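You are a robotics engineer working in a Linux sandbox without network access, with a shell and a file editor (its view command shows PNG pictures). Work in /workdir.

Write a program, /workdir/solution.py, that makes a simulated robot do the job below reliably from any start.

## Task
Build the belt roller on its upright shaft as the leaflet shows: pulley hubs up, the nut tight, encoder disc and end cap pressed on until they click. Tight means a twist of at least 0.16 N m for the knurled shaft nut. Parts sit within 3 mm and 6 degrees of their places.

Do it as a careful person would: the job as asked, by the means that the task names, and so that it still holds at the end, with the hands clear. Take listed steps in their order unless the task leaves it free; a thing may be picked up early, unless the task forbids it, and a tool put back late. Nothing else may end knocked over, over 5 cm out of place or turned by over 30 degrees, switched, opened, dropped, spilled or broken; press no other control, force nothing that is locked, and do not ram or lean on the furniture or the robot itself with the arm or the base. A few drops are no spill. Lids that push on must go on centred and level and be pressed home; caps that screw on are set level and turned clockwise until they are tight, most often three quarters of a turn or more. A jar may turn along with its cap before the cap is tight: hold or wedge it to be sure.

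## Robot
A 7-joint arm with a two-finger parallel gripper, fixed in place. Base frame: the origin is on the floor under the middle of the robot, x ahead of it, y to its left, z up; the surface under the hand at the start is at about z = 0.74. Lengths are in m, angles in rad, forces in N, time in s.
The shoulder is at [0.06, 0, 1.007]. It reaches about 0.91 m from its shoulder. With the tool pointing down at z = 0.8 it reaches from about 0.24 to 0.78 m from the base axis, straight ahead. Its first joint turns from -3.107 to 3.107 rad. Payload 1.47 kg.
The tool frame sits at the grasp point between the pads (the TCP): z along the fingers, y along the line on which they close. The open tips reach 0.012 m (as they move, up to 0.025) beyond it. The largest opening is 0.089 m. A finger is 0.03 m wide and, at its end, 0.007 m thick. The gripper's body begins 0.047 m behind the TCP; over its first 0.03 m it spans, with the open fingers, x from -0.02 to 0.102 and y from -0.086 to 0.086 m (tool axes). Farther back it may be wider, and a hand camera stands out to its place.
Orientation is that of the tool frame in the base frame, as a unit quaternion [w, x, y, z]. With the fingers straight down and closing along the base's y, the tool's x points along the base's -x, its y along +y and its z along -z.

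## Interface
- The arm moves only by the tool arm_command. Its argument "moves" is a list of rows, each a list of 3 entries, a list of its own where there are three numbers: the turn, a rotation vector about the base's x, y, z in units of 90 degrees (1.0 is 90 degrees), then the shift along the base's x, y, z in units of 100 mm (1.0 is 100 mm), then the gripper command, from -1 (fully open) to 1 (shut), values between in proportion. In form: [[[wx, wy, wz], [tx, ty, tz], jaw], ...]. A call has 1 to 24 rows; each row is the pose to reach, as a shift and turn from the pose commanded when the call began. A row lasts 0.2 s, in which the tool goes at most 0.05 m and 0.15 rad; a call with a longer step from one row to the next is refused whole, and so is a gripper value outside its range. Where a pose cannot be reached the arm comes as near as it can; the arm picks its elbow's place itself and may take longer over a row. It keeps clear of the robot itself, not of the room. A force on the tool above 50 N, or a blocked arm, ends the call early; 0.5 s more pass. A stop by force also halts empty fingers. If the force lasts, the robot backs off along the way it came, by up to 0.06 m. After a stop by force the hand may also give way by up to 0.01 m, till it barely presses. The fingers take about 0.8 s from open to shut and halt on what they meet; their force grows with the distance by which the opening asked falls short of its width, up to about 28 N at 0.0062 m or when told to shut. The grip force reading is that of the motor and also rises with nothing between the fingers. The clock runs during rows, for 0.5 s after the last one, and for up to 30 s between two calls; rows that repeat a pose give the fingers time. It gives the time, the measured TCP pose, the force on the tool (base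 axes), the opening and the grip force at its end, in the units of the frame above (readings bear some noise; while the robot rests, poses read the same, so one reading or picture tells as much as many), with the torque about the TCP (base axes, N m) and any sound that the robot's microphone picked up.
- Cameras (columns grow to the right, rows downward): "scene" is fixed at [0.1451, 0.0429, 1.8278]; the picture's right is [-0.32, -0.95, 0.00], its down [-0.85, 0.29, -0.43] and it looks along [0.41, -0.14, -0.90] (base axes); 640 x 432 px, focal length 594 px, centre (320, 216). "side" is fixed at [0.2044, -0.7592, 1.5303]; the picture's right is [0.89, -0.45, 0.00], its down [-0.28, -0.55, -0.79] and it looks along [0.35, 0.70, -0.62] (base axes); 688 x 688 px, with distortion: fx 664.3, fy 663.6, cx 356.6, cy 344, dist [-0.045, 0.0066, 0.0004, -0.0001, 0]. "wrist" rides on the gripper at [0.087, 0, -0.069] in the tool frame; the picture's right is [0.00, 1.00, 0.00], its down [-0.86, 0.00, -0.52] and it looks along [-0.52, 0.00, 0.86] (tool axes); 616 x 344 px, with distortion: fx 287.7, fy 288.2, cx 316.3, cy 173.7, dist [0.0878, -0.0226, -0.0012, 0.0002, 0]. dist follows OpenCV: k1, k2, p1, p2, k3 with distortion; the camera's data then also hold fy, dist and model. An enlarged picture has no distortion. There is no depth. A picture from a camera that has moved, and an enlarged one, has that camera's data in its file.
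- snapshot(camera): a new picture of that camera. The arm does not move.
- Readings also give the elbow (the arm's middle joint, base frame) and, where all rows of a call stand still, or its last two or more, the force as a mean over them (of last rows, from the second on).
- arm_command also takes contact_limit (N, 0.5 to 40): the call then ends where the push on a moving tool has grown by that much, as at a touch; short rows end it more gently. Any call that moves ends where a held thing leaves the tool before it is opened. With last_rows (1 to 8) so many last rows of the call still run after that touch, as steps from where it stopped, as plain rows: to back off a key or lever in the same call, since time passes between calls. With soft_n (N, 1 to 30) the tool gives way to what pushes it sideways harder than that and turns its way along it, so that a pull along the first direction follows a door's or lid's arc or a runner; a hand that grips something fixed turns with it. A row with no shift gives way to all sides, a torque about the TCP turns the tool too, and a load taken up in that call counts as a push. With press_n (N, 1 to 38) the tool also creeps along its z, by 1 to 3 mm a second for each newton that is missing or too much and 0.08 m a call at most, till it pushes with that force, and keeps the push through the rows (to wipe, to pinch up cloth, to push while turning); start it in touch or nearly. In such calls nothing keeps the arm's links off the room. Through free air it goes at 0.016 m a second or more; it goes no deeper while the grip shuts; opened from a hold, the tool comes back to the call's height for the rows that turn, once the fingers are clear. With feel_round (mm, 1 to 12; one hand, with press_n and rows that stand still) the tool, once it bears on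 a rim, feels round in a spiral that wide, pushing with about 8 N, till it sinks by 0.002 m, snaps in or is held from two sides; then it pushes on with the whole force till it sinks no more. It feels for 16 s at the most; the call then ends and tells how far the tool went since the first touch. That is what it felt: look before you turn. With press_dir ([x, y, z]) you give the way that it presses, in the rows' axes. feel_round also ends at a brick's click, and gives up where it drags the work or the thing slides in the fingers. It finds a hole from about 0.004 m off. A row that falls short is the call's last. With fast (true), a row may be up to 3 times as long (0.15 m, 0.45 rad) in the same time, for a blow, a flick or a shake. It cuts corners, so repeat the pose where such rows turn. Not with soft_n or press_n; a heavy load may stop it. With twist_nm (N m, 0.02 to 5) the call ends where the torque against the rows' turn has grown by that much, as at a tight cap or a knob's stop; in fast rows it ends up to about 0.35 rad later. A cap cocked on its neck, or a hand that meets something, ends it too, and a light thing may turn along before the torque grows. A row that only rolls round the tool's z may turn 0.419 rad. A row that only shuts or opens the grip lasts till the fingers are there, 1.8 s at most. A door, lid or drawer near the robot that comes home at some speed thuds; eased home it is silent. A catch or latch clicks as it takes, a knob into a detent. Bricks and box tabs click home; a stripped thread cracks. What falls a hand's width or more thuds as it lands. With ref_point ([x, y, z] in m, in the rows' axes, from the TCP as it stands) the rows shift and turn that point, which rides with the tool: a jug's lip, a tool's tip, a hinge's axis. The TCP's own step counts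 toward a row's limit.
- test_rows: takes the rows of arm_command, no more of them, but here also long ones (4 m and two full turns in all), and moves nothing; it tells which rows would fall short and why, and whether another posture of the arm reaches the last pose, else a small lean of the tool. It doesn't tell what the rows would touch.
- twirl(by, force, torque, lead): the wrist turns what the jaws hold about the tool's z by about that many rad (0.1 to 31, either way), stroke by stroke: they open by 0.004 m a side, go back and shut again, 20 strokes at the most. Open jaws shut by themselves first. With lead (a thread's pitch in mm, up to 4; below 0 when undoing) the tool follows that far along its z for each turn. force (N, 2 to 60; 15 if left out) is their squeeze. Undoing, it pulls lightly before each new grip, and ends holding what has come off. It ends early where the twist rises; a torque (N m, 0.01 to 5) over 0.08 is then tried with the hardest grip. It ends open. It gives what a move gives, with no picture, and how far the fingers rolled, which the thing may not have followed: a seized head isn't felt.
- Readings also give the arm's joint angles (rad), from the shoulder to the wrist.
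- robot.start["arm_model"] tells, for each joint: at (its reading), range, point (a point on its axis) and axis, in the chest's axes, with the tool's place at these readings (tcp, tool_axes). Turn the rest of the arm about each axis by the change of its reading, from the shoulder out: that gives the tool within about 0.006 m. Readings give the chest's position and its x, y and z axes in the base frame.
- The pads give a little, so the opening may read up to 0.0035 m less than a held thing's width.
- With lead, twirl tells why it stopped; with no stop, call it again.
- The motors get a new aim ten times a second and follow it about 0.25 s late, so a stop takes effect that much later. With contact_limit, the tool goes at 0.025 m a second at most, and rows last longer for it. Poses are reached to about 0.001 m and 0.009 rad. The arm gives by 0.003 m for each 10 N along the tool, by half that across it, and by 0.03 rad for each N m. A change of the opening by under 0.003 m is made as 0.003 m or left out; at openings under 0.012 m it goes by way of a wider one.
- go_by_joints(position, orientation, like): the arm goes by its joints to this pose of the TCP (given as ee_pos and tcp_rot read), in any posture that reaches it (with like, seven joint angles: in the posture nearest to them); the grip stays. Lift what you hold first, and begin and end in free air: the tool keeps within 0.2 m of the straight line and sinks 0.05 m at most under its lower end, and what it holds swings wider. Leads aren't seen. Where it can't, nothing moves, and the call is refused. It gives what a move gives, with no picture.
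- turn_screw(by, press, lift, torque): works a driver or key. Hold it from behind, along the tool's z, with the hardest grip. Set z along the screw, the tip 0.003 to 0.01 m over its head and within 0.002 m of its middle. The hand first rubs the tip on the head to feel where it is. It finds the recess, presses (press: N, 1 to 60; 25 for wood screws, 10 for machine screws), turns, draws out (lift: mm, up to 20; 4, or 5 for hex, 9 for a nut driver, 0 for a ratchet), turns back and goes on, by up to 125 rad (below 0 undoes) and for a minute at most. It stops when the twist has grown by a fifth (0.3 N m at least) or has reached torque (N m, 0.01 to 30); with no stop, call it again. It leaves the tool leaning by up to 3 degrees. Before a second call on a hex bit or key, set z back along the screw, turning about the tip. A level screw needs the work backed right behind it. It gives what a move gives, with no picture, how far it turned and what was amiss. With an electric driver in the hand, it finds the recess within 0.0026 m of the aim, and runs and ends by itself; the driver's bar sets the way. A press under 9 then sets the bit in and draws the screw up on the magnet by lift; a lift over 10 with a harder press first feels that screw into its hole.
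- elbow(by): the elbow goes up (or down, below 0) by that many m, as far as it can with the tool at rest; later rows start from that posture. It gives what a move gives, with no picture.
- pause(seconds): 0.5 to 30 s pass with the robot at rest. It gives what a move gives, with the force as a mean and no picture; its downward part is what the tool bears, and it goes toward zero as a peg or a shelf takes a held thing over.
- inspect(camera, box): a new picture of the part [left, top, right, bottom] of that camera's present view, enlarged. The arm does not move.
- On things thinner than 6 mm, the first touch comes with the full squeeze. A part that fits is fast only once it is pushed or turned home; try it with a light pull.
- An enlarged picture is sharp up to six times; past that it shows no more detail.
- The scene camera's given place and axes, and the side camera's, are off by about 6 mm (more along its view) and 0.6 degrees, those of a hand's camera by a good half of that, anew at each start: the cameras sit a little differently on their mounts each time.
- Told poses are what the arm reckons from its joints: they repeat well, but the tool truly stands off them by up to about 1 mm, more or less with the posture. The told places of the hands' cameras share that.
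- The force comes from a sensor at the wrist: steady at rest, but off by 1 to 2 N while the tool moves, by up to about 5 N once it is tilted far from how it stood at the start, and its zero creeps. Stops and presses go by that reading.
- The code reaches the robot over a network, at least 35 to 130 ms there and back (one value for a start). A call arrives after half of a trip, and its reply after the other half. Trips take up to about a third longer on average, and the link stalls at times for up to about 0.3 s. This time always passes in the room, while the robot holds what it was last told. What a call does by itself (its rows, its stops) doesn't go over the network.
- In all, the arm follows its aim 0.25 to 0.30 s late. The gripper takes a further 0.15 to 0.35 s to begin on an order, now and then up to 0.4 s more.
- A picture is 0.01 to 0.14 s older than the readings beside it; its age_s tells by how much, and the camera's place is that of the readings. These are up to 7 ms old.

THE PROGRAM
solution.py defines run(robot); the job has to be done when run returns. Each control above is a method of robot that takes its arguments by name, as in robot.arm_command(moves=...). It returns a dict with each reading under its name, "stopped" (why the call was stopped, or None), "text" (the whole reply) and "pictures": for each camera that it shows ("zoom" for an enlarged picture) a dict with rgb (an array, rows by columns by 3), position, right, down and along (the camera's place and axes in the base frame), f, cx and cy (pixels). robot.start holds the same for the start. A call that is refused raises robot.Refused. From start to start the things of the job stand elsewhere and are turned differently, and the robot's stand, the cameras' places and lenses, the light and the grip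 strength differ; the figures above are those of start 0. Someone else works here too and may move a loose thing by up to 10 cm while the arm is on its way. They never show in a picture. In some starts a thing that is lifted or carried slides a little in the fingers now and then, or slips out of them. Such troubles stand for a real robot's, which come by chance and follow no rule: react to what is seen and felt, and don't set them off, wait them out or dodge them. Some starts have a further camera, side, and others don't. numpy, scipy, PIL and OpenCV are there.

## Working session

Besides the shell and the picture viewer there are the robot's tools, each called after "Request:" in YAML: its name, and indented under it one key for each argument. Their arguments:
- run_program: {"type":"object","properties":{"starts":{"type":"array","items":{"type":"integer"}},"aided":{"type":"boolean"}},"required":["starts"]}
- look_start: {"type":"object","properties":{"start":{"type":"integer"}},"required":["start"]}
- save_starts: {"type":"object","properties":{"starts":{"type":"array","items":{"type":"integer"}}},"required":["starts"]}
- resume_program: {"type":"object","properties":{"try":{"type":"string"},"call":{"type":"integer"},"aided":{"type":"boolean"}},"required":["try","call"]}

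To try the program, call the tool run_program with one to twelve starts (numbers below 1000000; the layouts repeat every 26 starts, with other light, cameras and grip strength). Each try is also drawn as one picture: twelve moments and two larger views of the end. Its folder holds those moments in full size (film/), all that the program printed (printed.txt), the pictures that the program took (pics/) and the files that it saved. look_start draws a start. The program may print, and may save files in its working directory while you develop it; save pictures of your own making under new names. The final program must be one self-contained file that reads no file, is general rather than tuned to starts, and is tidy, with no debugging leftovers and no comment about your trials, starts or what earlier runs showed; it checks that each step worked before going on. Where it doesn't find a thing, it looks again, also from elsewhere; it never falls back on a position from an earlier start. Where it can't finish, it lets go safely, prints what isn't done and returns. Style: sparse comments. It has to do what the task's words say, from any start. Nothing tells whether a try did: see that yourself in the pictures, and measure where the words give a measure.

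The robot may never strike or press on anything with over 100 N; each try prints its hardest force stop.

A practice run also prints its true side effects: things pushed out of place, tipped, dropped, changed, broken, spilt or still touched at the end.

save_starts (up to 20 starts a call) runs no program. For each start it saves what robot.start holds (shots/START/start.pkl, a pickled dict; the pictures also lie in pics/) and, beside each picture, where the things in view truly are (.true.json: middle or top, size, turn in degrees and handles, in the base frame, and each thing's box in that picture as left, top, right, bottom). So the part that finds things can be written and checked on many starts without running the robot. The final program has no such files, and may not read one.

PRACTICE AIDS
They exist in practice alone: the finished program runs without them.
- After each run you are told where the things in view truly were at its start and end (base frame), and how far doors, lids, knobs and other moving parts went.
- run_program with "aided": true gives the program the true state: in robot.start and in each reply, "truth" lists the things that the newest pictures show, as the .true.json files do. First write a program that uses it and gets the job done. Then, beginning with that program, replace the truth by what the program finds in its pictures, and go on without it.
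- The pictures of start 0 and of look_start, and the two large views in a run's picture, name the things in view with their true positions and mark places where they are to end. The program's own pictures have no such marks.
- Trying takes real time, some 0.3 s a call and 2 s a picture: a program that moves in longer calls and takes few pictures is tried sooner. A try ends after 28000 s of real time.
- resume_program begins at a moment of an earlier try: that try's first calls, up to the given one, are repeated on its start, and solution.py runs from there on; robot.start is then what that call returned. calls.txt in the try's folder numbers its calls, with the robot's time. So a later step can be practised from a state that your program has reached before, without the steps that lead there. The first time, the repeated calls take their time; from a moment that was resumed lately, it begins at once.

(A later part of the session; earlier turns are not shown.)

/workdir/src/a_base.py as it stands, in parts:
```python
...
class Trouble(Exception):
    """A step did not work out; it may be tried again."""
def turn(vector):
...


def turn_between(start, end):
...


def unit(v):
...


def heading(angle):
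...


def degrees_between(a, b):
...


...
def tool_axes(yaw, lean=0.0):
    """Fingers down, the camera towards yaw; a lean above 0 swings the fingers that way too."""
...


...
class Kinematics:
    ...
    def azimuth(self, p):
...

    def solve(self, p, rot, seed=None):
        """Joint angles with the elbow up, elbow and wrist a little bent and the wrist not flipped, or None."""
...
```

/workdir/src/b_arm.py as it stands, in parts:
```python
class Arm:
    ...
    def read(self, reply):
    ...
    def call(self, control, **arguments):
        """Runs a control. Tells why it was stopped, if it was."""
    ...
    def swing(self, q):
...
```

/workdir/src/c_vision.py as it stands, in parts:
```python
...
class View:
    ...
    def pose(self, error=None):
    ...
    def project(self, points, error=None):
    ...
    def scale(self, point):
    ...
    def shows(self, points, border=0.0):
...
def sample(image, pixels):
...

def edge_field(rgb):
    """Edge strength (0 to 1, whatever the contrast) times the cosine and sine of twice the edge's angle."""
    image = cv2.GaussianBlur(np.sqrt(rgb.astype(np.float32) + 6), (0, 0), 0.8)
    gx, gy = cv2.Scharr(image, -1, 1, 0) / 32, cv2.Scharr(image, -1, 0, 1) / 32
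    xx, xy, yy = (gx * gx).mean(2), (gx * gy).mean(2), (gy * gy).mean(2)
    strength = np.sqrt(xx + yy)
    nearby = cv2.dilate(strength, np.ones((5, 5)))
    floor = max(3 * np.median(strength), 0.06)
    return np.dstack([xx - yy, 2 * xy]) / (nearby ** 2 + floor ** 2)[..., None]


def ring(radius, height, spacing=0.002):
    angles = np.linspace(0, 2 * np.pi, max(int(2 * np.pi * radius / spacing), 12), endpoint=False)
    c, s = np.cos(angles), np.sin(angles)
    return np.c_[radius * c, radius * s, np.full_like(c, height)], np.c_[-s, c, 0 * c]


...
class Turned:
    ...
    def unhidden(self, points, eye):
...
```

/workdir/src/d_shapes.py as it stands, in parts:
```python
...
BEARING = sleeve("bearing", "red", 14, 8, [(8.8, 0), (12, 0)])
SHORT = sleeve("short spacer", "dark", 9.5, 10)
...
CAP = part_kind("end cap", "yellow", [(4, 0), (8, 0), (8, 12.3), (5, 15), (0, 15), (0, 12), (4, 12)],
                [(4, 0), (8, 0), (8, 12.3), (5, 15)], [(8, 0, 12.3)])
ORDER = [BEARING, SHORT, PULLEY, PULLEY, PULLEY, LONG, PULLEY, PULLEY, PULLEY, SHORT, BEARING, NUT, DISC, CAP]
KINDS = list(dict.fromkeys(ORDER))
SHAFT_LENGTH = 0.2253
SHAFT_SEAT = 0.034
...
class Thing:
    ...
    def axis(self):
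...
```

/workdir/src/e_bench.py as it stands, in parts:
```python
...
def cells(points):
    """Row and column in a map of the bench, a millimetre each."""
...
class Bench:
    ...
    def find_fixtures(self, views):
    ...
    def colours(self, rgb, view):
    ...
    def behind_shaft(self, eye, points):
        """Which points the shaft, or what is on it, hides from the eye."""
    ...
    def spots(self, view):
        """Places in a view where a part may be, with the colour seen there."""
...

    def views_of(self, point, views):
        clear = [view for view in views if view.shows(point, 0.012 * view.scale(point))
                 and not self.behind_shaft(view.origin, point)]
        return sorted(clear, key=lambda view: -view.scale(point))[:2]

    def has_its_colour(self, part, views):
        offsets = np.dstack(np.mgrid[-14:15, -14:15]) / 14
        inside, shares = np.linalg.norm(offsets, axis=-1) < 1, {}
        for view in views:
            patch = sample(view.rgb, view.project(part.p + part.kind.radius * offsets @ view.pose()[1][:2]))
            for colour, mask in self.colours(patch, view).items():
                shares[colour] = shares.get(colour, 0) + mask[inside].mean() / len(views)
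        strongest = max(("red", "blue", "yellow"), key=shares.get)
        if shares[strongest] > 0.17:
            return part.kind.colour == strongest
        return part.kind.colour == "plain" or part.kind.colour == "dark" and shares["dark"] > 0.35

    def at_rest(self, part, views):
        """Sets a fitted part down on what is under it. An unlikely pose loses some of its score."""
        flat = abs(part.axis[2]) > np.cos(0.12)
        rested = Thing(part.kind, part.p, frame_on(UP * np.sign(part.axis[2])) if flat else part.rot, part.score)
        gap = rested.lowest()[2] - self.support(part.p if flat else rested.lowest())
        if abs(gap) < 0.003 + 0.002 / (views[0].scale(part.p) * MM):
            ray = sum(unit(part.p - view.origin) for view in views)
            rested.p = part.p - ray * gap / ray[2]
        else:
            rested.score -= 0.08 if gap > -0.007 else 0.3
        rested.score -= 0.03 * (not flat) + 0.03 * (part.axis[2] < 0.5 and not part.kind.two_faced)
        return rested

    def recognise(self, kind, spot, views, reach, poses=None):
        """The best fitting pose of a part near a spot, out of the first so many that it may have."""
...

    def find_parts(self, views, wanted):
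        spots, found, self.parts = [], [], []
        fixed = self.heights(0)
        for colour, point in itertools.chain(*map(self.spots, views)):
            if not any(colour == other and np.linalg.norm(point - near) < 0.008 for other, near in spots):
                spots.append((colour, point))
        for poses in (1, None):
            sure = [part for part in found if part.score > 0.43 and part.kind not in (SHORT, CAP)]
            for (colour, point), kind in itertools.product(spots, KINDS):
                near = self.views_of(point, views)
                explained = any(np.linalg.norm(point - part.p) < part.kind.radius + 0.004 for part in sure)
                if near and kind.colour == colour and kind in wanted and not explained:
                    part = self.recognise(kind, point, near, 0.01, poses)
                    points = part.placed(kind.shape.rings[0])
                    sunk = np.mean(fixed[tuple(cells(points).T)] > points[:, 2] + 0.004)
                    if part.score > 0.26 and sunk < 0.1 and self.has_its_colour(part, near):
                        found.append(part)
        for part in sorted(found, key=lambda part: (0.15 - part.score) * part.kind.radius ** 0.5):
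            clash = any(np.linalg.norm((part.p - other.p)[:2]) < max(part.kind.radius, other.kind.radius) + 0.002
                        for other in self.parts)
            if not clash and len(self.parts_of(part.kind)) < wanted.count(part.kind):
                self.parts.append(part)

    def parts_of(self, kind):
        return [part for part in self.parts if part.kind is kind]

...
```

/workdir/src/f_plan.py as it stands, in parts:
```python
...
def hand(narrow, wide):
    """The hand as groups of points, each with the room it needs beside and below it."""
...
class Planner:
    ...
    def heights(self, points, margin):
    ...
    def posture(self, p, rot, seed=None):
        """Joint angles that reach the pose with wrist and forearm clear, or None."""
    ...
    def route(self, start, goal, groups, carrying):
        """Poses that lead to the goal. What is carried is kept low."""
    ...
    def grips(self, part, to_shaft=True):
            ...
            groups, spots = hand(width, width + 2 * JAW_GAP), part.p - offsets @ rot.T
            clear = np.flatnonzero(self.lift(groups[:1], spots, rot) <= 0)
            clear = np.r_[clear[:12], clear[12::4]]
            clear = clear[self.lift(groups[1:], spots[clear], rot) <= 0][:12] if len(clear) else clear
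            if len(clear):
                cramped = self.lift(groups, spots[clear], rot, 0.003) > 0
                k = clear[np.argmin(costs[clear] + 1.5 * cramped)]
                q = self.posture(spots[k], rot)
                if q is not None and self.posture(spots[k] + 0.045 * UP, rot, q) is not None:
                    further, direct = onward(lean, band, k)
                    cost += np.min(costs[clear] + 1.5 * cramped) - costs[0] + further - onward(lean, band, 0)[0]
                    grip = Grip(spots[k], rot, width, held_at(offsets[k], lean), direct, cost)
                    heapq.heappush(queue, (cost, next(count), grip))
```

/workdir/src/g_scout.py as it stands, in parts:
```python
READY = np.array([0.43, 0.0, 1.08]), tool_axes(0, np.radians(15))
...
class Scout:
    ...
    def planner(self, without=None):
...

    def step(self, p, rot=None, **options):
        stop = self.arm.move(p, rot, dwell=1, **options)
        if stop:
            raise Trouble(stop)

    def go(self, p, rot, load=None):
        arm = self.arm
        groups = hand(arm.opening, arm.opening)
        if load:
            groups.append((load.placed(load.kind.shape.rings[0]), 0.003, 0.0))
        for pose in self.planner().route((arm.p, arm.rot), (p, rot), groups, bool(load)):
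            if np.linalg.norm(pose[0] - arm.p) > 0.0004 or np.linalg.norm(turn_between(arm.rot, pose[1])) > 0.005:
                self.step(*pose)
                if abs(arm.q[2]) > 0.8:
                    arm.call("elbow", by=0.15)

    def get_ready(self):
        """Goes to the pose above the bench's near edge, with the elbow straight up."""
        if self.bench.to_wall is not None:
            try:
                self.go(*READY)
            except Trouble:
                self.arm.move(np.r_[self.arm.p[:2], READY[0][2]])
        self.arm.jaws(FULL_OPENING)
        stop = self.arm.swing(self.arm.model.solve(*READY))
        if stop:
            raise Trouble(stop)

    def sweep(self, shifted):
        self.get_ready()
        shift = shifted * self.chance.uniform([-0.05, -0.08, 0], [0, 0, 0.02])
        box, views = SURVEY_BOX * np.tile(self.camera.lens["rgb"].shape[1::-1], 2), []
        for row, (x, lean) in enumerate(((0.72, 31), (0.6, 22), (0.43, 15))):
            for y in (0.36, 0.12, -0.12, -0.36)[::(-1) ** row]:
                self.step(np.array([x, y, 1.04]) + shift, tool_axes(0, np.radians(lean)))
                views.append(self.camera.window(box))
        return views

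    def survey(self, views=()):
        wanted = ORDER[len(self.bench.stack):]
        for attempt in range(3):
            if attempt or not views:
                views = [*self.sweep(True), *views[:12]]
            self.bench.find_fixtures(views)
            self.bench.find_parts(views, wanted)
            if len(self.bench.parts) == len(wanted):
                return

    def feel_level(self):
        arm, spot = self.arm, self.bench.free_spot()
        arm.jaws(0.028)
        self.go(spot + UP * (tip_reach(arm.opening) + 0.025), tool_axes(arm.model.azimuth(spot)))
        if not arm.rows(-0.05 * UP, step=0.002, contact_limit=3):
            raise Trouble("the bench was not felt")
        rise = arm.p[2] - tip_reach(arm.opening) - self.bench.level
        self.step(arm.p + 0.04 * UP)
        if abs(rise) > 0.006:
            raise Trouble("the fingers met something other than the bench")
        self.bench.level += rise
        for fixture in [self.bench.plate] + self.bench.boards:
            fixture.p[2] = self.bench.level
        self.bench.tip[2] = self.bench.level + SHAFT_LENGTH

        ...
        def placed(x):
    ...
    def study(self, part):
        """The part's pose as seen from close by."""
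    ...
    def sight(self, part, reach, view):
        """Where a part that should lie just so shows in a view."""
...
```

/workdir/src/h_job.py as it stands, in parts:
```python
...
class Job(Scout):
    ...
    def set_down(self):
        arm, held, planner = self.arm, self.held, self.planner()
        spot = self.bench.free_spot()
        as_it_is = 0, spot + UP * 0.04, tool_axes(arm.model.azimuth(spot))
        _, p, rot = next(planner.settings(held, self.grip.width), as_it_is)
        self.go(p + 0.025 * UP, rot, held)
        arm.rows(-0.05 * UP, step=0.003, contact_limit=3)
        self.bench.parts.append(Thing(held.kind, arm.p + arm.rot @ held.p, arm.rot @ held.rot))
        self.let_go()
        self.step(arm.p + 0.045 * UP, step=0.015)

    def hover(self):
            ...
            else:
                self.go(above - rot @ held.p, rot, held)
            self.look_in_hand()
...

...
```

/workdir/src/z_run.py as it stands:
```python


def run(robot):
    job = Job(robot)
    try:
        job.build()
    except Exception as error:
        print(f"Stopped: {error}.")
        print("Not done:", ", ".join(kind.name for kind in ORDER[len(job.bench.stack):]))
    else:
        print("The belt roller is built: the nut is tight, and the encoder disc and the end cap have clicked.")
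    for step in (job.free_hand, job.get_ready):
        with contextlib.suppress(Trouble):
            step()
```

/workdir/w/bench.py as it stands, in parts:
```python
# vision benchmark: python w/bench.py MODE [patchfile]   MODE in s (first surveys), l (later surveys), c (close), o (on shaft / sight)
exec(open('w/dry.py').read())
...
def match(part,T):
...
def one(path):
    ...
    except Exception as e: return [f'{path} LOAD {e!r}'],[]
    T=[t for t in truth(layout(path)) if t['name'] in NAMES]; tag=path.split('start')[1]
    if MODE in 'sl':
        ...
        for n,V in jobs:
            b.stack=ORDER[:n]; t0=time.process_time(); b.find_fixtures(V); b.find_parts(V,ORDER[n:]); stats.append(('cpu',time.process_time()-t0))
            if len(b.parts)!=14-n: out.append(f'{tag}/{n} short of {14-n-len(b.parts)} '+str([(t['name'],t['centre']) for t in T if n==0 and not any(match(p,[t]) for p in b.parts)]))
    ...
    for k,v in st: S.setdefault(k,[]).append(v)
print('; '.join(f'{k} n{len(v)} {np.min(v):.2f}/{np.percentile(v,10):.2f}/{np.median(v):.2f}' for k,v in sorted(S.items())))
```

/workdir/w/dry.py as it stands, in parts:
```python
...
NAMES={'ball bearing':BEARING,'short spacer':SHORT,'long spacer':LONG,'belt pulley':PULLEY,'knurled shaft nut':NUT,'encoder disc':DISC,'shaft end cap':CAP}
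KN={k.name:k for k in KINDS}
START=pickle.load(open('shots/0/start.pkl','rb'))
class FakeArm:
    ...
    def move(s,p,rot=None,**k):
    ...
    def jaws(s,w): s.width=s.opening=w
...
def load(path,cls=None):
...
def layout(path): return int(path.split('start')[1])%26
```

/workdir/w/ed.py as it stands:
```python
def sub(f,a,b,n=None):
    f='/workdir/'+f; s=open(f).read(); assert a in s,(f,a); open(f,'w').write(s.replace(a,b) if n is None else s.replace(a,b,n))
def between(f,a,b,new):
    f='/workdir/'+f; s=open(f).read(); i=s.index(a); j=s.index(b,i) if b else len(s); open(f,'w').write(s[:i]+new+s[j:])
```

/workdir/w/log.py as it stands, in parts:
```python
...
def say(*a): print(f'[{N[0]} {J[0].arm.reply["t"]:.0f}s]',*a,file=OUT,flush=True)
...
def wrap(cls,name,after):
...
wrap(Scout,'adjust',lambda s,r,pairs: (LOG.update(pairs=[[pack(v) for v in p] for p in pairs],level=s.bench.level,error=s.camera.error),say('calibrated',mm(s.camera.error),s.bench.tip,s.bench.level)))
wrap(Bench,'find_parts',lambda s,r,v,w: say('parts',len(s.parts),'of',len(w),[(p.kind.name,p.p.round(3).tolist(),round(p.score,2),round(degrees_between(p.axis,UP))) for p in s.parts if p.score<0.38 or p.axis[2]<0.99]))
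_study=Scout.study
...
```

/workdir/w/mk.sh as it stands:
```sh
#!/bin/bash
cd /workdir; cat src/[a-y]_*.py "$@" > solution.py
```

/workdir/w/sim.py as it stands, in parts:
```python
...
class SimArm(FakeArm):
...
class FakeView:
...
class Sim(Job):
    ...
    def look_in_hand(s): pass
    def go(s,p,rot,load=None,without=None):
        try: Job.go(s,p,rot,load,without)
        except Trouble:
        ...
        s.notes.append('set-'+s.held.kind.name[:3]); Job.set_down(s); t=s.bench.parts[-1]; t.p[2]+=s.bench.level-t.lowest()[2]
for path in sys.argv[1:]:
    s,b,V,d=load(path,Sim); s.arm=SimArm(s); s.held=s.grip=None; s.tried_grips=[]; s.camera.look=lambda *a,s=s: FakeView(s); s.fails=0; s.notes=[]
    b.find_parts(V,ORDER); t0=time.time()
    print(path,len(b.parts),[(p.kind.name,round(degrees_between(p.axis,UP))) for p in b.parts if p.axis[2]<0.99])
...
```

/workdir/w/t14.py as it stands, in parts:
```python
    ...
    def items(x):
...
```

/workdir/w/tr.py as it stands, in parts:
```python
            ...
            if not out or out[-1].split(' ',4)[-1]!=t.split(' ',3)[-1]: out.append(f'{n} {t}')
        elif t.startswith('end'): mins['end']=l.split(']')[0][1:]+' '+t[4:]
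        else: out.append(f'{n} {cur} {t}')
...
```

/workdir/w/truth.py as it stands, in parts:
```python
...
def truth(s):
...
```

View /workdir/w/a.png

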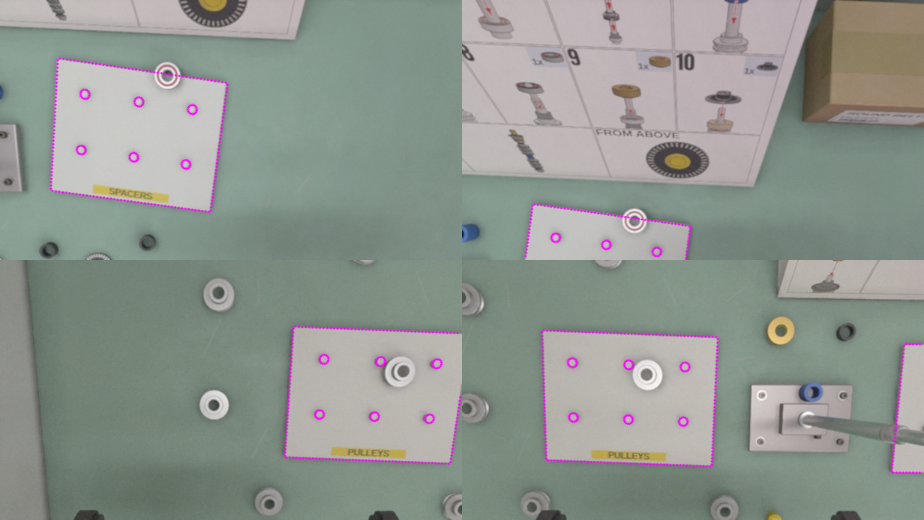

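```bash
cd /workdir && python - <<'E'
exec(open('w/ed.py').read())
between('src/c_vision.py','def edge_field(rgb):','def ring(','''def edge_field(rgb):
    """Strength of crisp edges (0 to 1, whatever the contrast) times the cosine and sine of twice their angle."""
    image = cv2.GaussianBlur(np.sqrt(rgb.astype(np.float32) + 6), (0, 0), 0.8)
    gx, gy = cv2.Scharr(image, -1, 1, 0) / 32, cv2.Scharr(image, -1, 0, 1) / 32
    xx, xy, yy = (gx * gx).mean(2), (gx * gy).mean(2), (gy * gy).mean(2)
    strength = np.sqrt(xx + yy + 1e-9)
    ridge = cv2.morphologyEx(strength, cv2.MORPH_TOPHAT, np.ones((11, 11)))
    floor = max(3 * np.median(strength), 0.06)
    weight = (ridge / strength) ** 2 / (cv2.dilate(ridge, np.ones((5, 5))) ** 2 + floor ** 2)
    return np.dstack([xx - yy, 2 * xy]) * weight[..., None]


''')
between('src/e_bench.py','    def views_of(self, point, views):','        strongest = max(','''    def views_of(self, point, views):
        """The two nearest views of a point that are well apart."""
        clear = [view for view in views if view.shows(point, 0.012 * view.scale(point))
                 and not self.behind_shaft(view.origin, point)]
        clear.sort(key=lambda view: -view.scale(point))
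        return clear[:1] + [view for view in clear if np.linalg.norm(view.origin - clear[0].origin) > 0.1][:1]

    def colour_shares(self, part, views):
        offsets, shares = np.dstack(np.mgrid[-14:15, -14:15]) / 14 * part.kind.radius, {}
        for view in views:
            eye = view.origin - part.p
            behind = offsets @ view.pose()[1][:2] - 0.015 * unit(eye)
            inside = ~part.kind.shape.unhidden(behind.reshape(-1, 3) @ part.rot, eye @ part.rot)
            for colour, mask in self.colours(sample(view.rgb, view.project(part.p + behind)), view).items():
                shares[colour] = shares.get(colour, 0) + mask.ravel()[inside].mean() / len(views)
        return shares

    def has_its_colour(self, part, views):
        shares = self.colour_shares(part, views)
''')
E
cat > w/t34.py <<'E'
exec(open('w/dry.py').read())
import multiprocessing as mp
PATHS=[p for p in sorted(glob.glob('runs/024_*')+glob.glob('runs/028_*')+glob.glob('runs/03[02]_*')) if os.path.exists(p+'/log.pkl')]
def one(path):
    s,b,V,d=load(path); o=[]
    for t in truth(layout(path)):
        k=NAMES[t['name']]; p=np.array(t['centre']); near=b.views_of(p,V); r=b.recognise(k,p,near,0.004,1 if t['tilt']==0 else None)
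        o.append(('survey',k.name,list(b.colour_shares(r,near).values()),len(near)))
    for nm,p,rot,pics in d.get('close',[])[:16]:
        views=[View(x,s.camera) for x in pics]
        if len(views)==2:
            r=b.recognise(KN[nm],p,views,0.008)
            if r.score>0.35: o.append(('close',nm,list(b.colour_shares(r,views).values()),2))
    for nm,p,rot,pic in d.get('sight',[]):
        if np.linalg.norm((p-b.tip)[:2])<0.002:
            v=View(pic,s.camera); r=s.sight(Thing(KN[nm],p,rot),0.002,v)
            if r.score>0.3: o.append(('shaft',nm,list(b.colour_shares(r,[v]).values()),2))
    return o
with mp.get_context('fork').Pool(2) as pool: R=sum(pool.map(one,PATHS,1),[])
print('single-view',sum(r[3]<2 for r in R),'   red blue yellow dark: min | max')
for key in sorted({(r[1],r[0]) for r in R}):
    a=np.array([r[2] for r in R if (r[1],r[0])==key]); print(key,len(a),a.min(0).round(2),a.max(0).round(2))
E
OMP_NUM_THREADS=1 python w/t34.py
```

```text
single-view 13    red blue yellow dark: min | max
('bearing', 'close') 29 [0.41 0.   0.   0.5 ] [0.57 0.   0.04 0.84]
('bearing', 'shaft') 26 [0.32 0.   0.   0.44] [0.39 0.   0.   0.69]
('bearing', 'survey') 38 [0.18 0.   0.   0.08] [0.63 0.   0.03 1.  ]
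('encoder disc', 'close') 14 [0.   0.   0.   0.83] [0.   0.   0.   0.87]
('encoder disc', 'shaft') 11 [0.   0.   0.   0.78] [0.   0.   0.   0.83]
('encoder disc', 'survey') 19 [0.  0.  0.  0.6] [0.   0.   0.   0.79]
('end cap', 'close') 10 [0.   0.   1.   0.01] [0.   0.   1.   0.17]
('end cap', 'shaft') 11 [0.   0.   1.   0.04] [0.   0.   1.   0.14]
('end cap', 'survey') 19 [0.   0.   1.   0.01] [0.   0.   1.   0.26]
('long spacer', 'close') 24 [0.   0.92 0.   0.82] [0. 1. 0. 1.]
('long spacer', 'shaft') 12 [0.   0.72 0.   1.  ] [0.   0.77 0.   1.  ]
('long spacer', 'survey') 19 [0.   0.91 0.   0.3 ] [0. 1. 0. 1.]
('nut', 'close') 20 [0.   0.   0.96 0.23] [0.   0.   1.   0.97]
('nut', 'shaft') 21 [0.   0.   0.66 0.17] [0.   0.   0.9  0.24]
('nut', 'survey') 19 [0.   0.   0.5  0.07] [0.   0.   1.   0.98]
('pulley', 'close') 89 [0.   0.   0.   0.06] [0.   0.   0.01 0.23]
('pulley', 'shaft') 75 [0.   0.   0.   0.09] [0.   0.   0.   0.29]
('pulley', 'survey') 114 [0. 0. 0. 0.] [0.   0.   0.   0.42]
('short spacer', 'close') 28 [0. 0. 0. 1.] [0. 0. 0. 1.]
('short spacer', 'shaft') 24 [0.  0.  0.  0.8] [0.13 0.   0.   1.  ]
('short spacer', 'survey') 38 [0.   0.   0.   0.97] [0.   0.   0.03 1.  ]
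```

```bash
cd /workdir && python - <<'E'
exec(open('w/ed.py').read())
between('src/e_bench.py','    def colour_shares(self, part, views):','    def at_rest(','''    def has_its_colour(self, part, views):
        kind, shares = part.kind, dict.fromkeys(("red", "blue", "yellow", "dark"), 0.0)
        offsets = np.dstack(np.mgrid[-14:15, -14:15]) / 14 * kind.radius
        for view in views:
            eye = view.origin - part.p
            behind = offsets @ view.pose()[1][:2] - 0.015 * unit(eye)
            inside = ~kind.shape.unhidden(behind.reshape(-1, 3) @ part.rot, eye @ part.rot)
            for colour, mask in self.colours(sample(view.rgb, view.project(part.p + behind)), view).items():
                shares[colour] += mask.ravel()[inside].mean() / len(views)
        foreign = max(shares[colour] for colour in ("red", "blue", "yellow") if colour != kind.colour)
        return foreign < 0.25 and shares.get(kind.colour, 1) > (0.06 if kind is BEARING else 0.35)

''')
between('src/e_bench.py','    def find_parts(self, views, wanted):','    def parts_of(','''    def find_parts(self, views):
        """Takes in the parts that are plain to see. Gives those that need a closer look, the likeliest first."""
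        spots, found, doubts, self.parts = [], [], [], []
        fixed = self.heights(0)
        for colour, point in itertools.chain(*map(self.spots, views)):
            if not any(colour == other and np.linalg.norm(point - near) < 0.008 for other, near in spots):
                spots.append((colour, point))
        for poses in (1, None):
            sure = [part for part in found if part.score > 0.43 and part.kind not in (SHORT, CAP)]
            for (colour, point), kind in itertools.product(spots, dict.fromkeys(self.wanted())):
                near = self.views_of(point, views)
                explained = any(np.linalg.norm(point - part.p) < part.kind.radius + 0.004 for part in sure)
                if near and kind.colour == colour and not explained:
                    part = self.recognise(kind, point, near, 0.01, poses)
                    points = part.placed(kind.shape.rings[0])
                    sunk = np.mean(fixed[tuple(cells(points).T)] > points[:, 2] + 0.004)
                    if part.score > 0.18 and sunk < 0.1 and self.has_its_colour(part, near):
                        found.append(part)
        for part in sorted(found, key=lambda part: (0.15 - part.score) * part.kind.radius ** 0.5):
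            if part.score > 0.34 and self.is_new(part):
                self.parts.append(part)
            elif not any(other.kind is part.kind and np.linalg.norm(other.p - part.p) < 0.01 for other in doubts):
                doubts.append(part)
        needed = self.parts_of(self.wanted()[0])
        self.parts = [part for part in self.parts if part not in needed]
        return needed + doubts

    def wanted(self):
        return ORDER[len(self.stack):]

    def is_new(self, part):
        clash = any(np.linalg.norm((part.p - other.p)[:2]) < max(part.kind.radius, other.kind.radius) + 0.002
                    for other in self.parts)
        return not clash and len(self.parts_of(part.kind)) < self.wanted().count(part.kind)

''')
between('src/g_scout.py','    def survey(self, views=()):','    def feel_level(','''    def survey(self, views=()):
        bench = self.bench
        for attempt in range(3):
            if attempt or not views:
                views = [*self.sweep(True), *views[:12]]
            bench.find_fixtures(views)
            for part in itertools.islice(filter(bench.is_new, bench.find_parts(views)), 12):
                with contextlib.suppress(Trouble):
                    self.study(part)
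                    bench.parts += [part] * bench.is_new(part)
            if len(bench.parts) == len(bench.wanted()):
                return

''')
between('src/g_scout.py','    def step(self, p, rot=None, **options):','    def sweep(','''    def step(self, p, rot=None, **options):
        stop = self.arm.move(p, rot, dwell=1, **options)
        if stop or np.linalg.norm(self.arm.p - p) > 0.008:
            raise Trouble(stop or "the arm fell short")

    def travel(self, p, rot, load=None):
        arm = self.arm
        groups = hand(arm.opening, arm.opening)
        if load:
            groups.append((load.placed(load.kind.shape.rings[0]), 0.003, 0.0))
        for pose in self.planner().route((arm.p, arm.rot), (p, rot), groups, bool(load)):
            if np.linalg.norm(pose[0] - arm.p) > 0.0004 or np.linalg.norm(turn_between(arm.rot, pose[1])) > 0.005:
                self.step(*pose)
                if 0.8 < abs(arm.q[2]) < 2.3:
                    arm.call("elbow", by=0.15)

    def go(self, p, rot):
        """Moves the empty hand, by way of the ready pose if the shoulder has swung round."""
        if abs(self.arm.q[2]) > 1.5:
            self.get_ready()
        self.travel(p, rot)

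    def get_ready(self):
        """Goes to the pose above the bench's near edge, with the elbow straight up."""
        if self.bench.to_wall is not None:
            try:
                self.travel(*READY)
            except Trouble:
                self.arm.move(np.r_[self.arm.p[:2], READY[0][2]])
        stop = self.arm.swing(self.arm.model.solve(*READY))
        if stop:
            raise Trouble(stop)

''')
sub('src/g_scout.py','''        self.get_ready()
        shift =''','''        self.get_ready()
        self.arm.jaws(FULL_OPENING)
        shift =''')
sub('src/h_job.py','self.go(p + 0.025 * UP, rot, held)','self.travel(p + 0.025 * UP, rot, held)')
sub('src/h_job.py','self.go(above - rot @ held.p, rot, held)','self.travel(above - rot @ held.p, rot, held)')
sub('src/d_shapes.py','KINDS = list(dict.fromkeys(ORDER))\n','')
sub('src/z_run.py','ORDER[len(job.bench.stack):]','job.bench.wanted()')
sub('src/f_plan.py','''                if q is not None and self.posture(spots[k] + 0.045 * UP, rot, q) is not None:''','''                raised = spots[k] + 0.05 * UP + 0.003 * heading(self.model.azimuth(part.p))
                if q is not None and self.posture(raised, rot, q) is not None:''')
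sub('w/dry.py','for k in KINDS}','for k in ORDER}')
sub('w/log.py',"wrap(Bench,'find_parts',lambda s,r,v,w: say('parts',len(s.parts),'of',len(w),[(p.kind.name,p.p.round(3).tolist(),round(p.score,2),round(degrees_between(p.axis,UP))) for p in s.parts if p.score<0.38 or p.axis[2]<0.99]))",
"wrap(Scout,'survey',lambda s,r,*v: say('parts',len(s.bench.parts),'of',len(s.bench.wanted()),[(p.kind.name,p.p.round(3).tolist(),round(p.score,2),round(degrees_between(p.axis,UP))) for p in s.bench.parts if p.score<0.36 or p.axis[2]<0.9]))\nwrap(Scout,'get_ready',lambda s,r: say('ready'))")
sub('w/tr.py',"        elif t.startswith('end'):","        elif t.startswith('ready'): mins['ready']=mins.get('ready',0)+1\n        elif t.startswith('end'):")
sub('w/bench.py',"b.find_parts(V,ORDER[n:]); stats","D=b.find_parts(V); weak=[]\n            for p in filter(b.is_new,D):\n                b.parts.append(p)\n                if p.score<=0.34: out.append(f'{tag}/{n} doubt {p.kind.name} {p.p.round(3)} {p.score:.2f} {bool(match(p,T))}')\n            stats.append(('false',max([p.score for p in D if not match(p,T)]+[0]))); stats")
sub('w/bench.py',"    T=[t for","    stats.append(('err',np.abs((s.camera.error-d['error'])*[1,1,1,.25,.25,.25]).max()*1000))\n    T=[t for")
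sub('w/bench.py',"{np.median(v):.2f}'","{np.median(v):.2f}/{np.max(v):.2f}'")
E
export OMP_NUM_THREADS=1; time python w/bench.py s; python w/bench.py o
```

```text
91/0 pose end cap [ 0.704 -0.193  0.749] 0.62 tilt 169 true 0 z 0.747
97/0 pose short spacer [0.67  0.164 0.747] 0.36 tilt 12 true 43 z 0.75
99/0 pose pulley [0.646 0.381 0.754] 0.52 tilt 0 true 0 z 0.748
134/0 pose end cap [ 0.637 -0.442  0.748] 0.67 tilt 165 true 0 z 0.747
135/0 doubt short spacer [ 0.57  -0.288  0.746] 0.34 True
5 lines
bearing n38 0.43/0.47/0.56/0.66; cpu n19 13.12/19.10/21.69/28.62; encoder disc n19 0.34/0.36/0.41/0.45; end cap n19 0.62/0.64/0.70/0.73; err n19 0.00/0.01/0.01/0.02; false n19 0.27/0.31/0.36/0.42; long spacer n19 0.34/0.55/0.62/0.69; nut n19 0.43/0.49/0.62/0.68; pulley n114 0.37/0.47/0.52/0.59; short spacer n38 0.34/0.37/0.47/0.57
132 pre encoder disc [0.525 0.016 0.746] 0.28 True
135 pre encoder disc [0.51  0.283 0.746] 0.27 True
135 pre encoder disc [0.575 0.206 0.746] 0.25 True
139 on pulley [ 0.684 -0.054  0.799] 0.15 True
139 on pulley [ 0.684 -0.054  0.799] 0.18 True
5 lines
err n19 0.00/0.01/0.01/0.02; on bearing n26 0.43/0.43/0.44/0.47; on encoder disc n11 0.42/0.42/0.45/0.48; on end cap n11 0.70/0.71/0.73/0.76; on long spacer n12 0.38/0.38/0.40/0.43; on nut n21 0.35/0.36/0.39/0.44; on pulley n77 0.15/0.46/0.47/0.50; on short spacer n24 0.34/0.35/0.36/0.42; pre bearing n25 0.50/0.53/0.61/0.65; pre encoder disc n15 0.25/0.27/0.37/0.43; pre end cap n13 0.55/0.61/0.66/0.67; pre long spacer n13 0.46/0.48/0.52/0.61; pre nut n17 0.44/0.46/0.50/0.53; pre pulley n84 0.31/0.38/0.48/0.64; pre short spacer n26 0.33/0.42/0.53/0.70
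real	4m9.090s
user	8m2.993s
sys	0m2.577s
```

```bash
cd /workdir && python - <<'E'
exec(open('w/ed.py').read())
sub('w/sim.py','''    def go(s,p,rot,load=None,without=None):
        try: Job.go(s,p,rot,load,without)''','''    def travel(s,p,rot,load=None):
        try: Job.travel(s,p,rot,load)''')
sub('w/sim.py','b.find_parts(V,ORDER); t0','[b.parts.append(p) for p in filter(b.is_new,b.find_parts(V))]; t0')
E
export OMP_NUM_THREADS=1; python - <<'E'
exec(open('w/dry.py').read())
m=Kinematics(START)
for x,lean in ((0.72,31),(0.6,22),(0.43,15)):
    print([None if (q:=m.solve(np.array([x-dx,y+dy,1.04+dz]),tool_axes(0,np.radians(lean)))) is None else q[[1,3,5]].round(1).tolist() for y,dy,dx,dz in ((0.36,0,0,0.02),(-0.36,-0.08,0,0.02),(0.12,-0.08,0.05,0))])
E
(python w/sim.py runs/024_start91 runs/024_start99 runs/032_start140 > /tmp/a.txt & python w/sim.py runs/024_start97 runs/032_start141 runs/032_start139 > /tmp/b.txt; wait); cat /tmp/a.txt /tmp/b.txt | cut -c1-260; w/mk.sh src/z_run.py w/log.py
```

```text
[[0.7, 1.0, 1.0], None, [0.1, 1.9, 0.6]]
[[0.4, 1.4, 1.1], [0.6, 1.1, 1.2], [-0.2, 2.2, 0.8]]
[[-0.0, 1.9, 1.1], [0.2, 1.6, 1.2], [-0.8, 2.5, 1.1]]
runs/024_start91 14 [('end cap', 169), ('bearing', 32)]
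Trying again: no end cap is in sight that the fingers can get at
AssertionError()
   bea:38/59 sho:38/50 pul:38/31 pul:38/15 pul:0/65 lon:0/45 pul:0/27 pul:0/11 pul:38/0 sho:10/0 bea:10/0 nut:10/0 enc:10/0 | moves 253 bad 0 t 48
runs/024_start99 14 []
   set-lon bea:45/59 sho:38/50 pul:38/63 pul:38/47 pul:0/65 lon:0/45 pul:0/27 pul:0/11 pul:0/0 sho:0/0 bea:0/0 nut:0/0 enc:45/0 end:0/0 | moves 273 bad 0 t 52
runs/032_start140 14 [('pulley', 16)]
   bea:45/59 sho:38/50 pul:38/63 pul:38/47 pul:0/65 lon:0/45 pul:0/27 pul:0/11 pul:0/0 sho:0/0 bea:30/0 nut:0/0 enc:0/0 end:0/0 | moves 267 bad 0 t 41
runs/024_start97 14 [('pulley', 25), ('short spacer', 12)]
   bea:45/59 sho:38/51 pul:38/63 pul:38/47 pul:0/66 lon:0/45 pul:0/28 pul:0/12 pul:0/0 sho:45/0 bea:0/0 nut:0/0 enc:0/0 end:0/0 | moves 258 bad 0 t 45
runs/032_start141 14 [('pulley', 24), ('long spacer', 91)]
   bea:45/59 sho:38/50 pul:38/63 pul:38/47 pul:0/65 lon:53/0 pul:0/27 pul:10/11 pul:45/0 sho:0/0 bea:0/0 nut:0/0 enc:0/0 end:0/0 | moves 270 bad 0 t 47
runs/032_start139 14 [('pulley', 17)]
   bea:45/59 sho:38/50 pul:38/63 pul:38/47 pul:0/65 lon:0/45 pul:0/27 pul:0/11 pul:-10/0 sho:0/0 bea:0/0 nut:0/0 enc:0/0 end:0/0 | moves 261 bad 0 t 43
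```

```bash
cd /workdir && python - <<'E'
exec(open('w/ed.py').read())
sub('src/g_scout.py','self.chance.uniform([-0.05, -0.08, 0], [0, 0, 0.02])','self.chance.uniform([-0.06, -0.06, -0.01], [-0.02, 0.06, 0.01])')
E
cat > w/sim2.py <<'E'
# planning-only recovery of parts that lie badly
src=open('w/sim.py').read(); exec(src[:src.index('for path in sys.argv')])
s,b,V,d=load('runs/030_start133',Sim); s.camera.look=lambda *a,s=s: FakeView(s)
for kind in dict.fromkeys(ORDER):
    if len(sys.argv)>1 and not any(kind.name.startswith(a) for a in sys.argv[1:]): continue
    for tilt,yaw,spot in [(180,0,(0.52,0.3)),(180,0,(0.76,-0.3))]*(not kind.two_faced)+[(90,y,p) for y,p in ((0,(0.52,0.3)),(90,(0.52,0.3)),(200,(0.76,-0.3)),(290,(0.76,-0.3)))]*(kind is not DISC)+[(155,y,(0.52,0.3)) for y in (0,90,180)]*(kind in(DISC,PULLEY)):
        s.arm=SimArm(s); s.held=s.grip=None; s.tried_grips=[]; s.fails=0; s.notes=[]
        b.stack=ORDER[:ORDER.index(kind)]; rot=turn(heading(np.radians(yaw))*np.radians(tilt))
        b.parts=[Thing(kind,np.r_[spot,b.level-(kind.shape.rings[0]@rot[2]).min()],rot)]; t0=time.time()
        try: s.add(kind); r='ok'
        except Exception as e: r='FAIL'
        print(kind.name,tilt,yaw,spot,r,' '.join(s.notes),'bad',s.arm.bad,'t',round(time.time()-t0),flush=True)
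E
export OMP_NUM_THREADS=1; python - <<'E'
exec(open('w/dry.py').read())
m=Kinematics(START); print(m.solve(np.array([0.70,0.42,1.05]),tool_axes(0,np.radians(31))),m.solve(np.array([0.37,0.06,1.05]),tool_axes(0,np.radians(15))))
E
w/mk.sh src/z_run.py w/log.py; (python w/sim2.py > /tmp/sim2.txt 2>&1 &)
```

```text
[ 0.7189  0.8049 -0.1121  0.8194 -0.2706  1.0967  0.7309] [ 0.2112 -0.7891  0.0145  2.5293 -0.0514  1.1463  0.2376]
```

Request:
run_program:
  starts: [143,144,145,146,147,148]

```text
start 143: the program ran to its end; ended at 1059 s after 639 calls; force stops 0; side effects: none; picture: runs/034_start143/film.png
truly, at the start (base frame, m): ball bearing middle [0.685, -0.364, 0.744], turned 108.0 degrees; short spacer middle [0.485, -0.326, 0.745], turned 103.0 degrees; belt pulley middle [0.513, -0.016, 0.748], turned -62.0 degrees; belt pulley middle [0.39, 0.218, 0.748], turned 75.0 degrees; belt pulley middle [0.578, 0.033, 0.748], turned -42.0 degrees; long spacer middle [0.656, -0.148, 0.759], turned 38.0 degrees; belt pulley middle [0.65, 0.096, 0.758], turned -99.0 degrees; belt pulley middle [0.41, 0.083, 0.748], turned -166.0 degrees; belt pulley middle [0.75, 0.143, 0.748], turned 68.0 degrees; short spacer middle [0.71, -0.311, 0.745], turned -164.0 degrees; ball bearing middle [0.682, 0.014, 0.75], turned 165.0 degrees; knurled shaft nut middle [0.566, -0.141, 0.754], turned -174.0 degrees; encoder disc middle [0.664, 0.4, 0.746], turned -13.0 degrees; shaft end cap middle [0.702, -0.193, 0.747], turned -56.0 degrees
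truly, at the end (base frame, m): ball bearing middle [0.635, 0.045, 0.923], turned 157.0 degrees; short spacer middle [0.635, 0.045, 0.787], turned 121.0 degrees; belt pulley middle [0.635, 0.045, 0.869], turned -59.0 degrees; belt pulley middle [0.635, 0.045, 0.885], turned 49.0 degrees; belt pulley middle [0.635, 0.045, 0.8], turned -74.0 degrees; long spacer middle [0.635, 0.045, 0.85], turned 48.0 degrees; belt pulley middle [0.635, 0.045, 0.901], turned -78.0 degrees; belt pulley middle [0.635, 0.045, 0.831], turned -172.0 degrees; belt pulley middle [0.635, 0.045, 0.816], turned 49.0 degrees; short spacer middle [0.635, 0.045, 0.914], turned -115.0 degrees; ball bearing middle [0.635, 0.045, 0.778], turned -114.0 degrees; knurled shaft nut middle [0.635, 0.045, 0.935], turned -106.0 degrees; encoder disc middle [0.635, 0.045, 0.949], turned -24.0 degrees; shaft end cap middle [0.635, 0.045, 0.963], turned -37.0 degrees; spacer board middle [0.589, -0.161, 0.747], turned -84.0 degrees
The belt roller is built: the nut is tight, and the encoder disc and the end cap have clicked.

start 144: the program ran to its end; ended at 1413 s after 825 calls; force stops 0; side effects: none; picture: runs/034_start144/film.png
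truly, at the start (base frame, m): ball bearing middle [0.465, 0.028, 0.744], turned -175.0 degrees; short spacer middle [0.588, -0.257, 0.753], turned 142.0 degrees; belt pulley middle [0.529, -0.134, 0.748], turned 112.0 degrees; belt pulley middle [0.572, 0.063, 0.754], turned 90.0 degrees; belt pulley middle [0.86, 0.066, 0.748], turned -60.0 degrees; long spacer middle [0.571, -0.301, 0.759], turned 27.0 degrees; belt pulley middle [0.582, 0.001, 0.748], turned 126.0 degrees; belt pulley middle [0.57, 0.338, 0.748], turned 95.0 degrees; belt pulley middle [0.589, 0.133, 0.756], turned -109.0 degrees; short spacer middle [0.477, -0.217, 0.745], turned 114.0 degrees; ball bearing middle [0.704, -0.38, 0.752], turned 36.0 degrees; knurled shaft nut middle [0.605, -0.129, 0.746], turned 135.0 degrees; encoder disc middle [0.767, 0.108, 0.746], turned -91.0 degrees; shaft end cap middle [0.689, -0.149, 0.747], turned -47.0 degrees
truly, at the end (base frame, m): ball bearing middle [0.685, -0.055, 0.923], turned -180.0 degrees; short spacer middle [0.685, -0.056, 0.914], turned 166.0 degrees; belt pulley middle [0.685, -0.055, 0.8], turned 97.0 degrees; belt pulley middle [0.685, -0.055, 0.885], turned 70.0 degrees; belt pulley middle [0.685, -0.055, 0.901], turned -80.0 degrees; long spacer middle [0.685, -0.055, 0.85], turned 48.0 degrees; belt pulley middle [0.685, -0.056, 0.831], turned 126.0 degrees; belt pulley middle [0.685, -0.056, 0.869], turned 68.0 degrees; belt pulley middle [0.685, -0.055, 0.816], turned -138.0 degrees; short spacer middle [0.685, -0.055, 0.787], turned 132.0 degrees; ball bearing middle [0.685, -0.055, 0.778], turned 8.0 degrees; knurled shaft nut middle [0.685, -0.055, 0.935], turned 151.0 degrees; encoder disc middle [0.685, -0.055,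 0.949], turned -126.0 degrees; shaft end cap middle [0.685, -0.055, 0.963], turned -37.0 degrees; pulley board middle [0.637, 0.168, 0.747], turned -84.0 degrees
Trying again: the fingers did not shut on the short spacer as planned
Trying again: no pulley is in sight that the fingers can get at
Trying again: no pulley is in sight that the fingers can get at
Trying again: no way leads there
Trying again: the nut is not tight
The belt roller is built: the nut is tight, and the encoder disc and the end cap have clicked.

start 145: the program ran to its end; ended at 1100 s after 655 calls; force stops 0; side effects: none; picture: runs/034_start145/film.png
truly, at the start (base frame, m): ball bearing middle [0.718, 0.176, 0.744], turned 119.0 degrees; short spacer middle [0.496, 0.01, 0.745], turned 146.0 degrees; belt pulley middle [0.523, 0.173, 0.748], turned -24.0 degrees; belt pulley middle [0.805, 0.378, 0.748], turned 180.0 degrees; belt pulley middle [0.678, 0.33, 0.756], turned -151.0 degrees; long spacer middle [0.644, -0.289, 0.751], turned 142.0 degrees; belt pulley middle [0.401, 0.318, 0.748], turned 145.0 degrees; belt pulley middle [0.455, 0.117, 0.748], turned 19.0 degrees; belt pulley middle [0.778, 0.165, 0.748], turned -12.0 degrees; short spacer middle [0.706, -0.211, 0.753], turned -27.0 degrees; ball bearing middle [0.544, 0.015, 0.744], turned 62.0 degrees; knurled shaft nut middle [0.628, -0.106, 0.754], turned 30.0 degrees; encoder disc middle [0.539, 0.094, 0.746], turned 56.0 degrees; shaft end cap middle [0.482, -0.073, 0.747], turned -97.0 degrees
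truly, at the end (base frame, m): ball bearing middle [0.635, 0.095, 0.778], turned 97.0 degrees; short spacer middle [0.635, 0.095, 0.914], turned 154.0 degrees; belt pulley middle [0.635, 0.095, 0.816], turned 8.0 degrees; belt pulley middle [0.635, 0.095, 0.8], turned 84.0 degrees; belt pulley middle [0.635, 0.095, 0.869], turned -170.0 degrees; long spacer middle [0.635, 0.095, 0.85], turned 174.0 degrees; belt pulley middle [0.635, 0.095, 0.885], turned 114.0 degrees; belt pulley middle [0.635, 0.095, 0.831], turned 15.0 degrees; belt pulley middle [0.635, 0.095, 0.901], turned 28.0 degrees; short spacer middle [0.635, 0.095, 0.787], turned -16.0 degrees; ball bearing middle [0.635, 0.095, 0.923], turned 71.0 degrees; knurled shaft nut middle [0.635, 0.095, 0.935], turned 27.0 degrees; encoder disc middle [0.635, 0.095, 0.949], turned 31.0 degrees; shaft end cap middle [0.635, 0.095, 0.963], turned -72.0 degrees; spacer board middle [0.643, -0.124, 0.747], turned -88.0 degrees
The belt roller is built: the nut is tight, and the encoder disc and the end cap have clicked.

start 146: the program ran to its end; ended at 1732 s after 1055 calls; force stops 0; side effects: none; picture: runs/034_start146/film.png
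truly, at the start (base frame, m): ball bearing middle [0.689, 0.035, 0.749], turned 54.0 degrees; short spacer middle [0.583, -0.097, 0.745], turned 60.0 degrees; belt pulley middle [0.422, 0.166, 0.748], turned -107.0 degrees; belt pulley middle [0.623, -0.052, 0.758], turned -90.0 degrees; belt pulley middle [0.484, 0.258, 0.748], turned 104.0 degrees; long spacer middle [0.68, -0.267, 0.759], turned 73.0 degrees; belt pulley middle [0.571, 0.061, 0.748], turned -80.0 degrees; belt pulley middle [0.512, 0.025, 0.748], turned 95.0 degrees; belt pulley middle [0.797, 0.232, 0.748], turned -151.0 degrees; short spacer middle [0.467, -0.086, 0.745], turned -119.0 degrees; ball bearing middle [0.654, -0.117, 0.744], turned -106.0 degrees; knurled shaft nut middle [0.454, -0.288, 0.746], turned 54.0 degrees; encoder disc middle [0.522, -0.116, 0.746], turned -94.0 degrees; shaft end cap middle [0.504, 0.193, 0.747], turned -124.0 degrees
truly, at the end (base frame, m): ball bearing middle [0.635, -0.006, 0.923], turned 117.0 degrees; short spacer middle [0.635, -0.005, 0.787], turned 90.0 degrees; belt pulley middle [0.635, -0.005, 0.885], turned -134.0 degrees; belt pulley middle [0.635, -0.005, 0.901], turned 134.0 degrees; belt pulley middle [0.635, -0.005, 0.831], turned 76.0 degrees; long spacer middle [0.635, -0.005, 0.85], turned 107.0 degrees; belt pulley middle [0.635, -0.005, 0.816], turned -108.0 degrees; belt pulley middle [0.635, -0.005, 0.869], turned 99.0 degrees; belt pulley middle [0.635, -0.005, 0.8], turned 165.0 degrees; short spacer middle [0.635, -0.005, 0.914], turned -105.0 degrees; ball bearing middle [0.635, -0.005, 0.778], turned 167.0 degrees; knurled shaft nut middle [0.635, -0.005, 0.935], turned 95.0 degrees; encoder disc middle [0.635, -0.005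, 0.949], turned -77.0 degrees; shaft end cap middle [0.635, -0.005, 0.963], turned -155.0 degrees
Trying again: the fingers did not shut on the pulley as planned
Trying again: stopped in row 7: the held thing left the tool; the commanded pose is now the measured one
Trying again: no bearing is in sight that the fingers can get at
Trying again: stopped in row 4: the held thing left the tool; the commanded pose is now the measured one
Trying again: stopped in row 5: the held thing left the tool; the commanded pose is now the measured one
The belt roller is built: the nut is tight, and the encoder disc and the end cap have clicked.

start 147: the program ran to its end; ended at 1079 s after 623 calls; force stops 0; side effects: none; picture: runs/034_start147/film.png
truly, at the start (base frame, m): ball bearing middle [0.636, -0.26, 0.749], turned 49.0 degrees; short spacer middle [0.508, -0.054, 0.745], turned 108.0 degrees; belt pulley middle [0.715, 0.434, 0.748], turned 125.0 degrees; belt pulley middle [0.686, 0.1, 0.758], turned 109.0 degrees; belt pulley middle [0.562, 0.201, 0.748], turned 34.0 degrees; long spacer middle [0.753, 0.07, 0.751], turned -110.0 degrees; belt pulley middle [0.57, 0.415, 0.748], turned 84.0 degrees; belt pulley middle [0.455, 0.078, 0.748], turned 54.0 degrees; belt pulley middle [0.862, 0.212, 0.748], turned -139.0 degrees; short spacer middle [0.514, 0.018, 0.745], turned 121.0 degrees; ball bearing middle [0.583, 0.039, 0.744], turned -155.0 degrees; knurled shaft nut middle [0.738, -0.026, 0.746], turned -159.0 degrees; encoder disc middle [0.55, 0.277, 0.746], turned -123.0 degrees; shaft end cap middle [0.415, 0.025, 0.747], turned -41.0 degrees
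truly, at the end (base frame, m): ball bearing middle [0.685, 0.045, 0.923], turned 19.0 degrees; short spacer middle [0.685, 0.045, 0.914], turned 112.0 degrees; belt pulley middle [0.685, 0.045, 0.8], turned 32.0 degrees; belt pulley middle [0.685, 0.045, 0.885], turned 98.0 degrees; belt pulley middle [0.685, 0.045, 0.816], turned -80.0 degrees; long spacer middle [0.685, 0.045, 0.85], turned -124.0 degrees; belt pulley middle [0.685, 0.045, 0.869], turned 49.0 degrees; belt pulley middle [0.685, 0.045, 0.831], turned 51.0 degrees; belt pulley middle [0.685, 0.045, 0.901], turned 180.0 degrees; short spacer middle [0.685, 0.045, 0.787], turned 136.0 degrees; ball bearing middle [0.685, 0.045, 0.778], turned -28.0 degrees; knurled shaft nut middle [0.685, 0.045, 0.935], turned -134.0 degrees; encoder disc middle [0.685, 0.045, 0.949], turned -149.0 degrees; shaft end cap middle [0.685, 0.045, 0.963], turned -37.0 degrees
The belt roller is built: the nut is tight, and the encoder disc and the end cap have clicked.

start 148: the program ran to its end; ended at 126 s after 88 calls; force stops 0; side effects: none; picture: runs/034_start148/film.png
truly, at the start (base frame, m): ball bearing middle [0.507, 0.109, 0.744], turned 3.0 degrees; short spacer middle [0.505, -0.016, 0.745], turned 58.0 degrees; belt pulley middle [0.729, 0.401, 0.753], turned -33.0 degrees; belt pulley middle [0.594, 0.491, 0.756], turned 107.0 degrees; belt pulley middle [0.812, 0.428, 0.748], turned -178.0 degrees; long spacer middle [0.602, 0.227, 0.761], turned -165.0 degrees; belt pulley middle [0.715, 0.151, 0.748], turned -83.0 degrees; belt pulley middle [0.727, 0.252, 0.748], turned 130.0 degrees; belt pulley middle [0.653, 0.126, 0.755], turned -176.0 degrees; short spacer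 middle [0.553, -0.003, 0.745], turned -122.0 degrees; ball bearing middle [0.636, -0.156, 0.744], turned -118.0 degrees; knurled shaft nut middle [0.689, -0.001, 0.754], turned 178.0 degrees; encoder disc middle [0.438, 0.345, 0.746], turned -91.0 degrees; shaft end cap middle [0.525, -0.156, 0.747], turned -178.0 degrees
truly, at the end (base frame, m): ball bearing middle [0.507, 0.109, 0.744], turned 3.0 degrees; short spacer middle [0.505, -0.016, 0.745], turned 58.0 degrees; belt pulley middle [0.729, 0.401, 0.753], turned -33.0 degrees; belt pulley middle [0.594, 0.491, 0.756], turned 107.0 degrees; belt pulley middle [0.812, 0.428, 0.748], turned -178.0 degrees; long spacer middle [0.602, 0.227, 0.761], turned -165.0 degrees; belt pulley middle [0.715, 0.151, 0.748], turned -83.0 degrees; belt pulley middle [0.727, 0.252, 0.748], turned 130.0 degrees; belt pulley middle [0.653, 0.126, 0.755], turned -176.0 degrees; short spacer middle [0.553, -0.003, 0.745], turned -122.0 degrees; ball bearing middle [0.636, -0.156, 0.744], turned -118.0 degrees; knurled shaft nut middle [0.689, -0.001, 0.754], turned 178.0 degrees; encoder disc middle [0.438, 0.345, 0.746], turned -91.0 degrees; shaft end cap middle [0.525, -0.156, 0.747], turned -178.0 degrees; spacer board middle [0.673, -0.003, 0.747], turned -88.0 degrees
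Trying again: no way leads there
Trying again: no way leads there
    self.feel_level()
    ~~~~~~~~~~~~~~~^^
  File "solution.py", line 1122, in feel_level
    self.go(spot + UP * (tip_reach(arm.opening) + 0.025), tool_axes(arm.model.azimuth(spot)))
    ~~~~~~~^^^^^^^^^^^^^^^^^^^^^^^^^^^^^^^^^^^^^^^^^^^^^^^^^^^^^^^^^^^^^^^^^^^^^^^^^^^^^^^^^^
  File "solution.py", line 1082, in go
    self.travel(p, rot)
    ~~~~~~~~~~~^^^^^^^^
  File "solution.py", line 1072, in travel
    for pose in self.planner().route((arm.p, arm.rot), (p, rot), groups, bool(load)):
                ~~~~~~~~~~~~~~~~~~~~^^^^^^^^^^^^^^^^^^^^^^^^^^^^^^^^^^^^^^^^^^^^^^^^
  File "solution.py", line 957, in route
    raise Trouble("no way leads there")
<run_path>.Trouble: no way leads there

Stopped: no way leads there.
Not done: bearing, short spacer, pulley, pulley, pulley, long spacer, pulley, pulley, pulley, short spacer, bearing, nut, encoder disc, end cap
```

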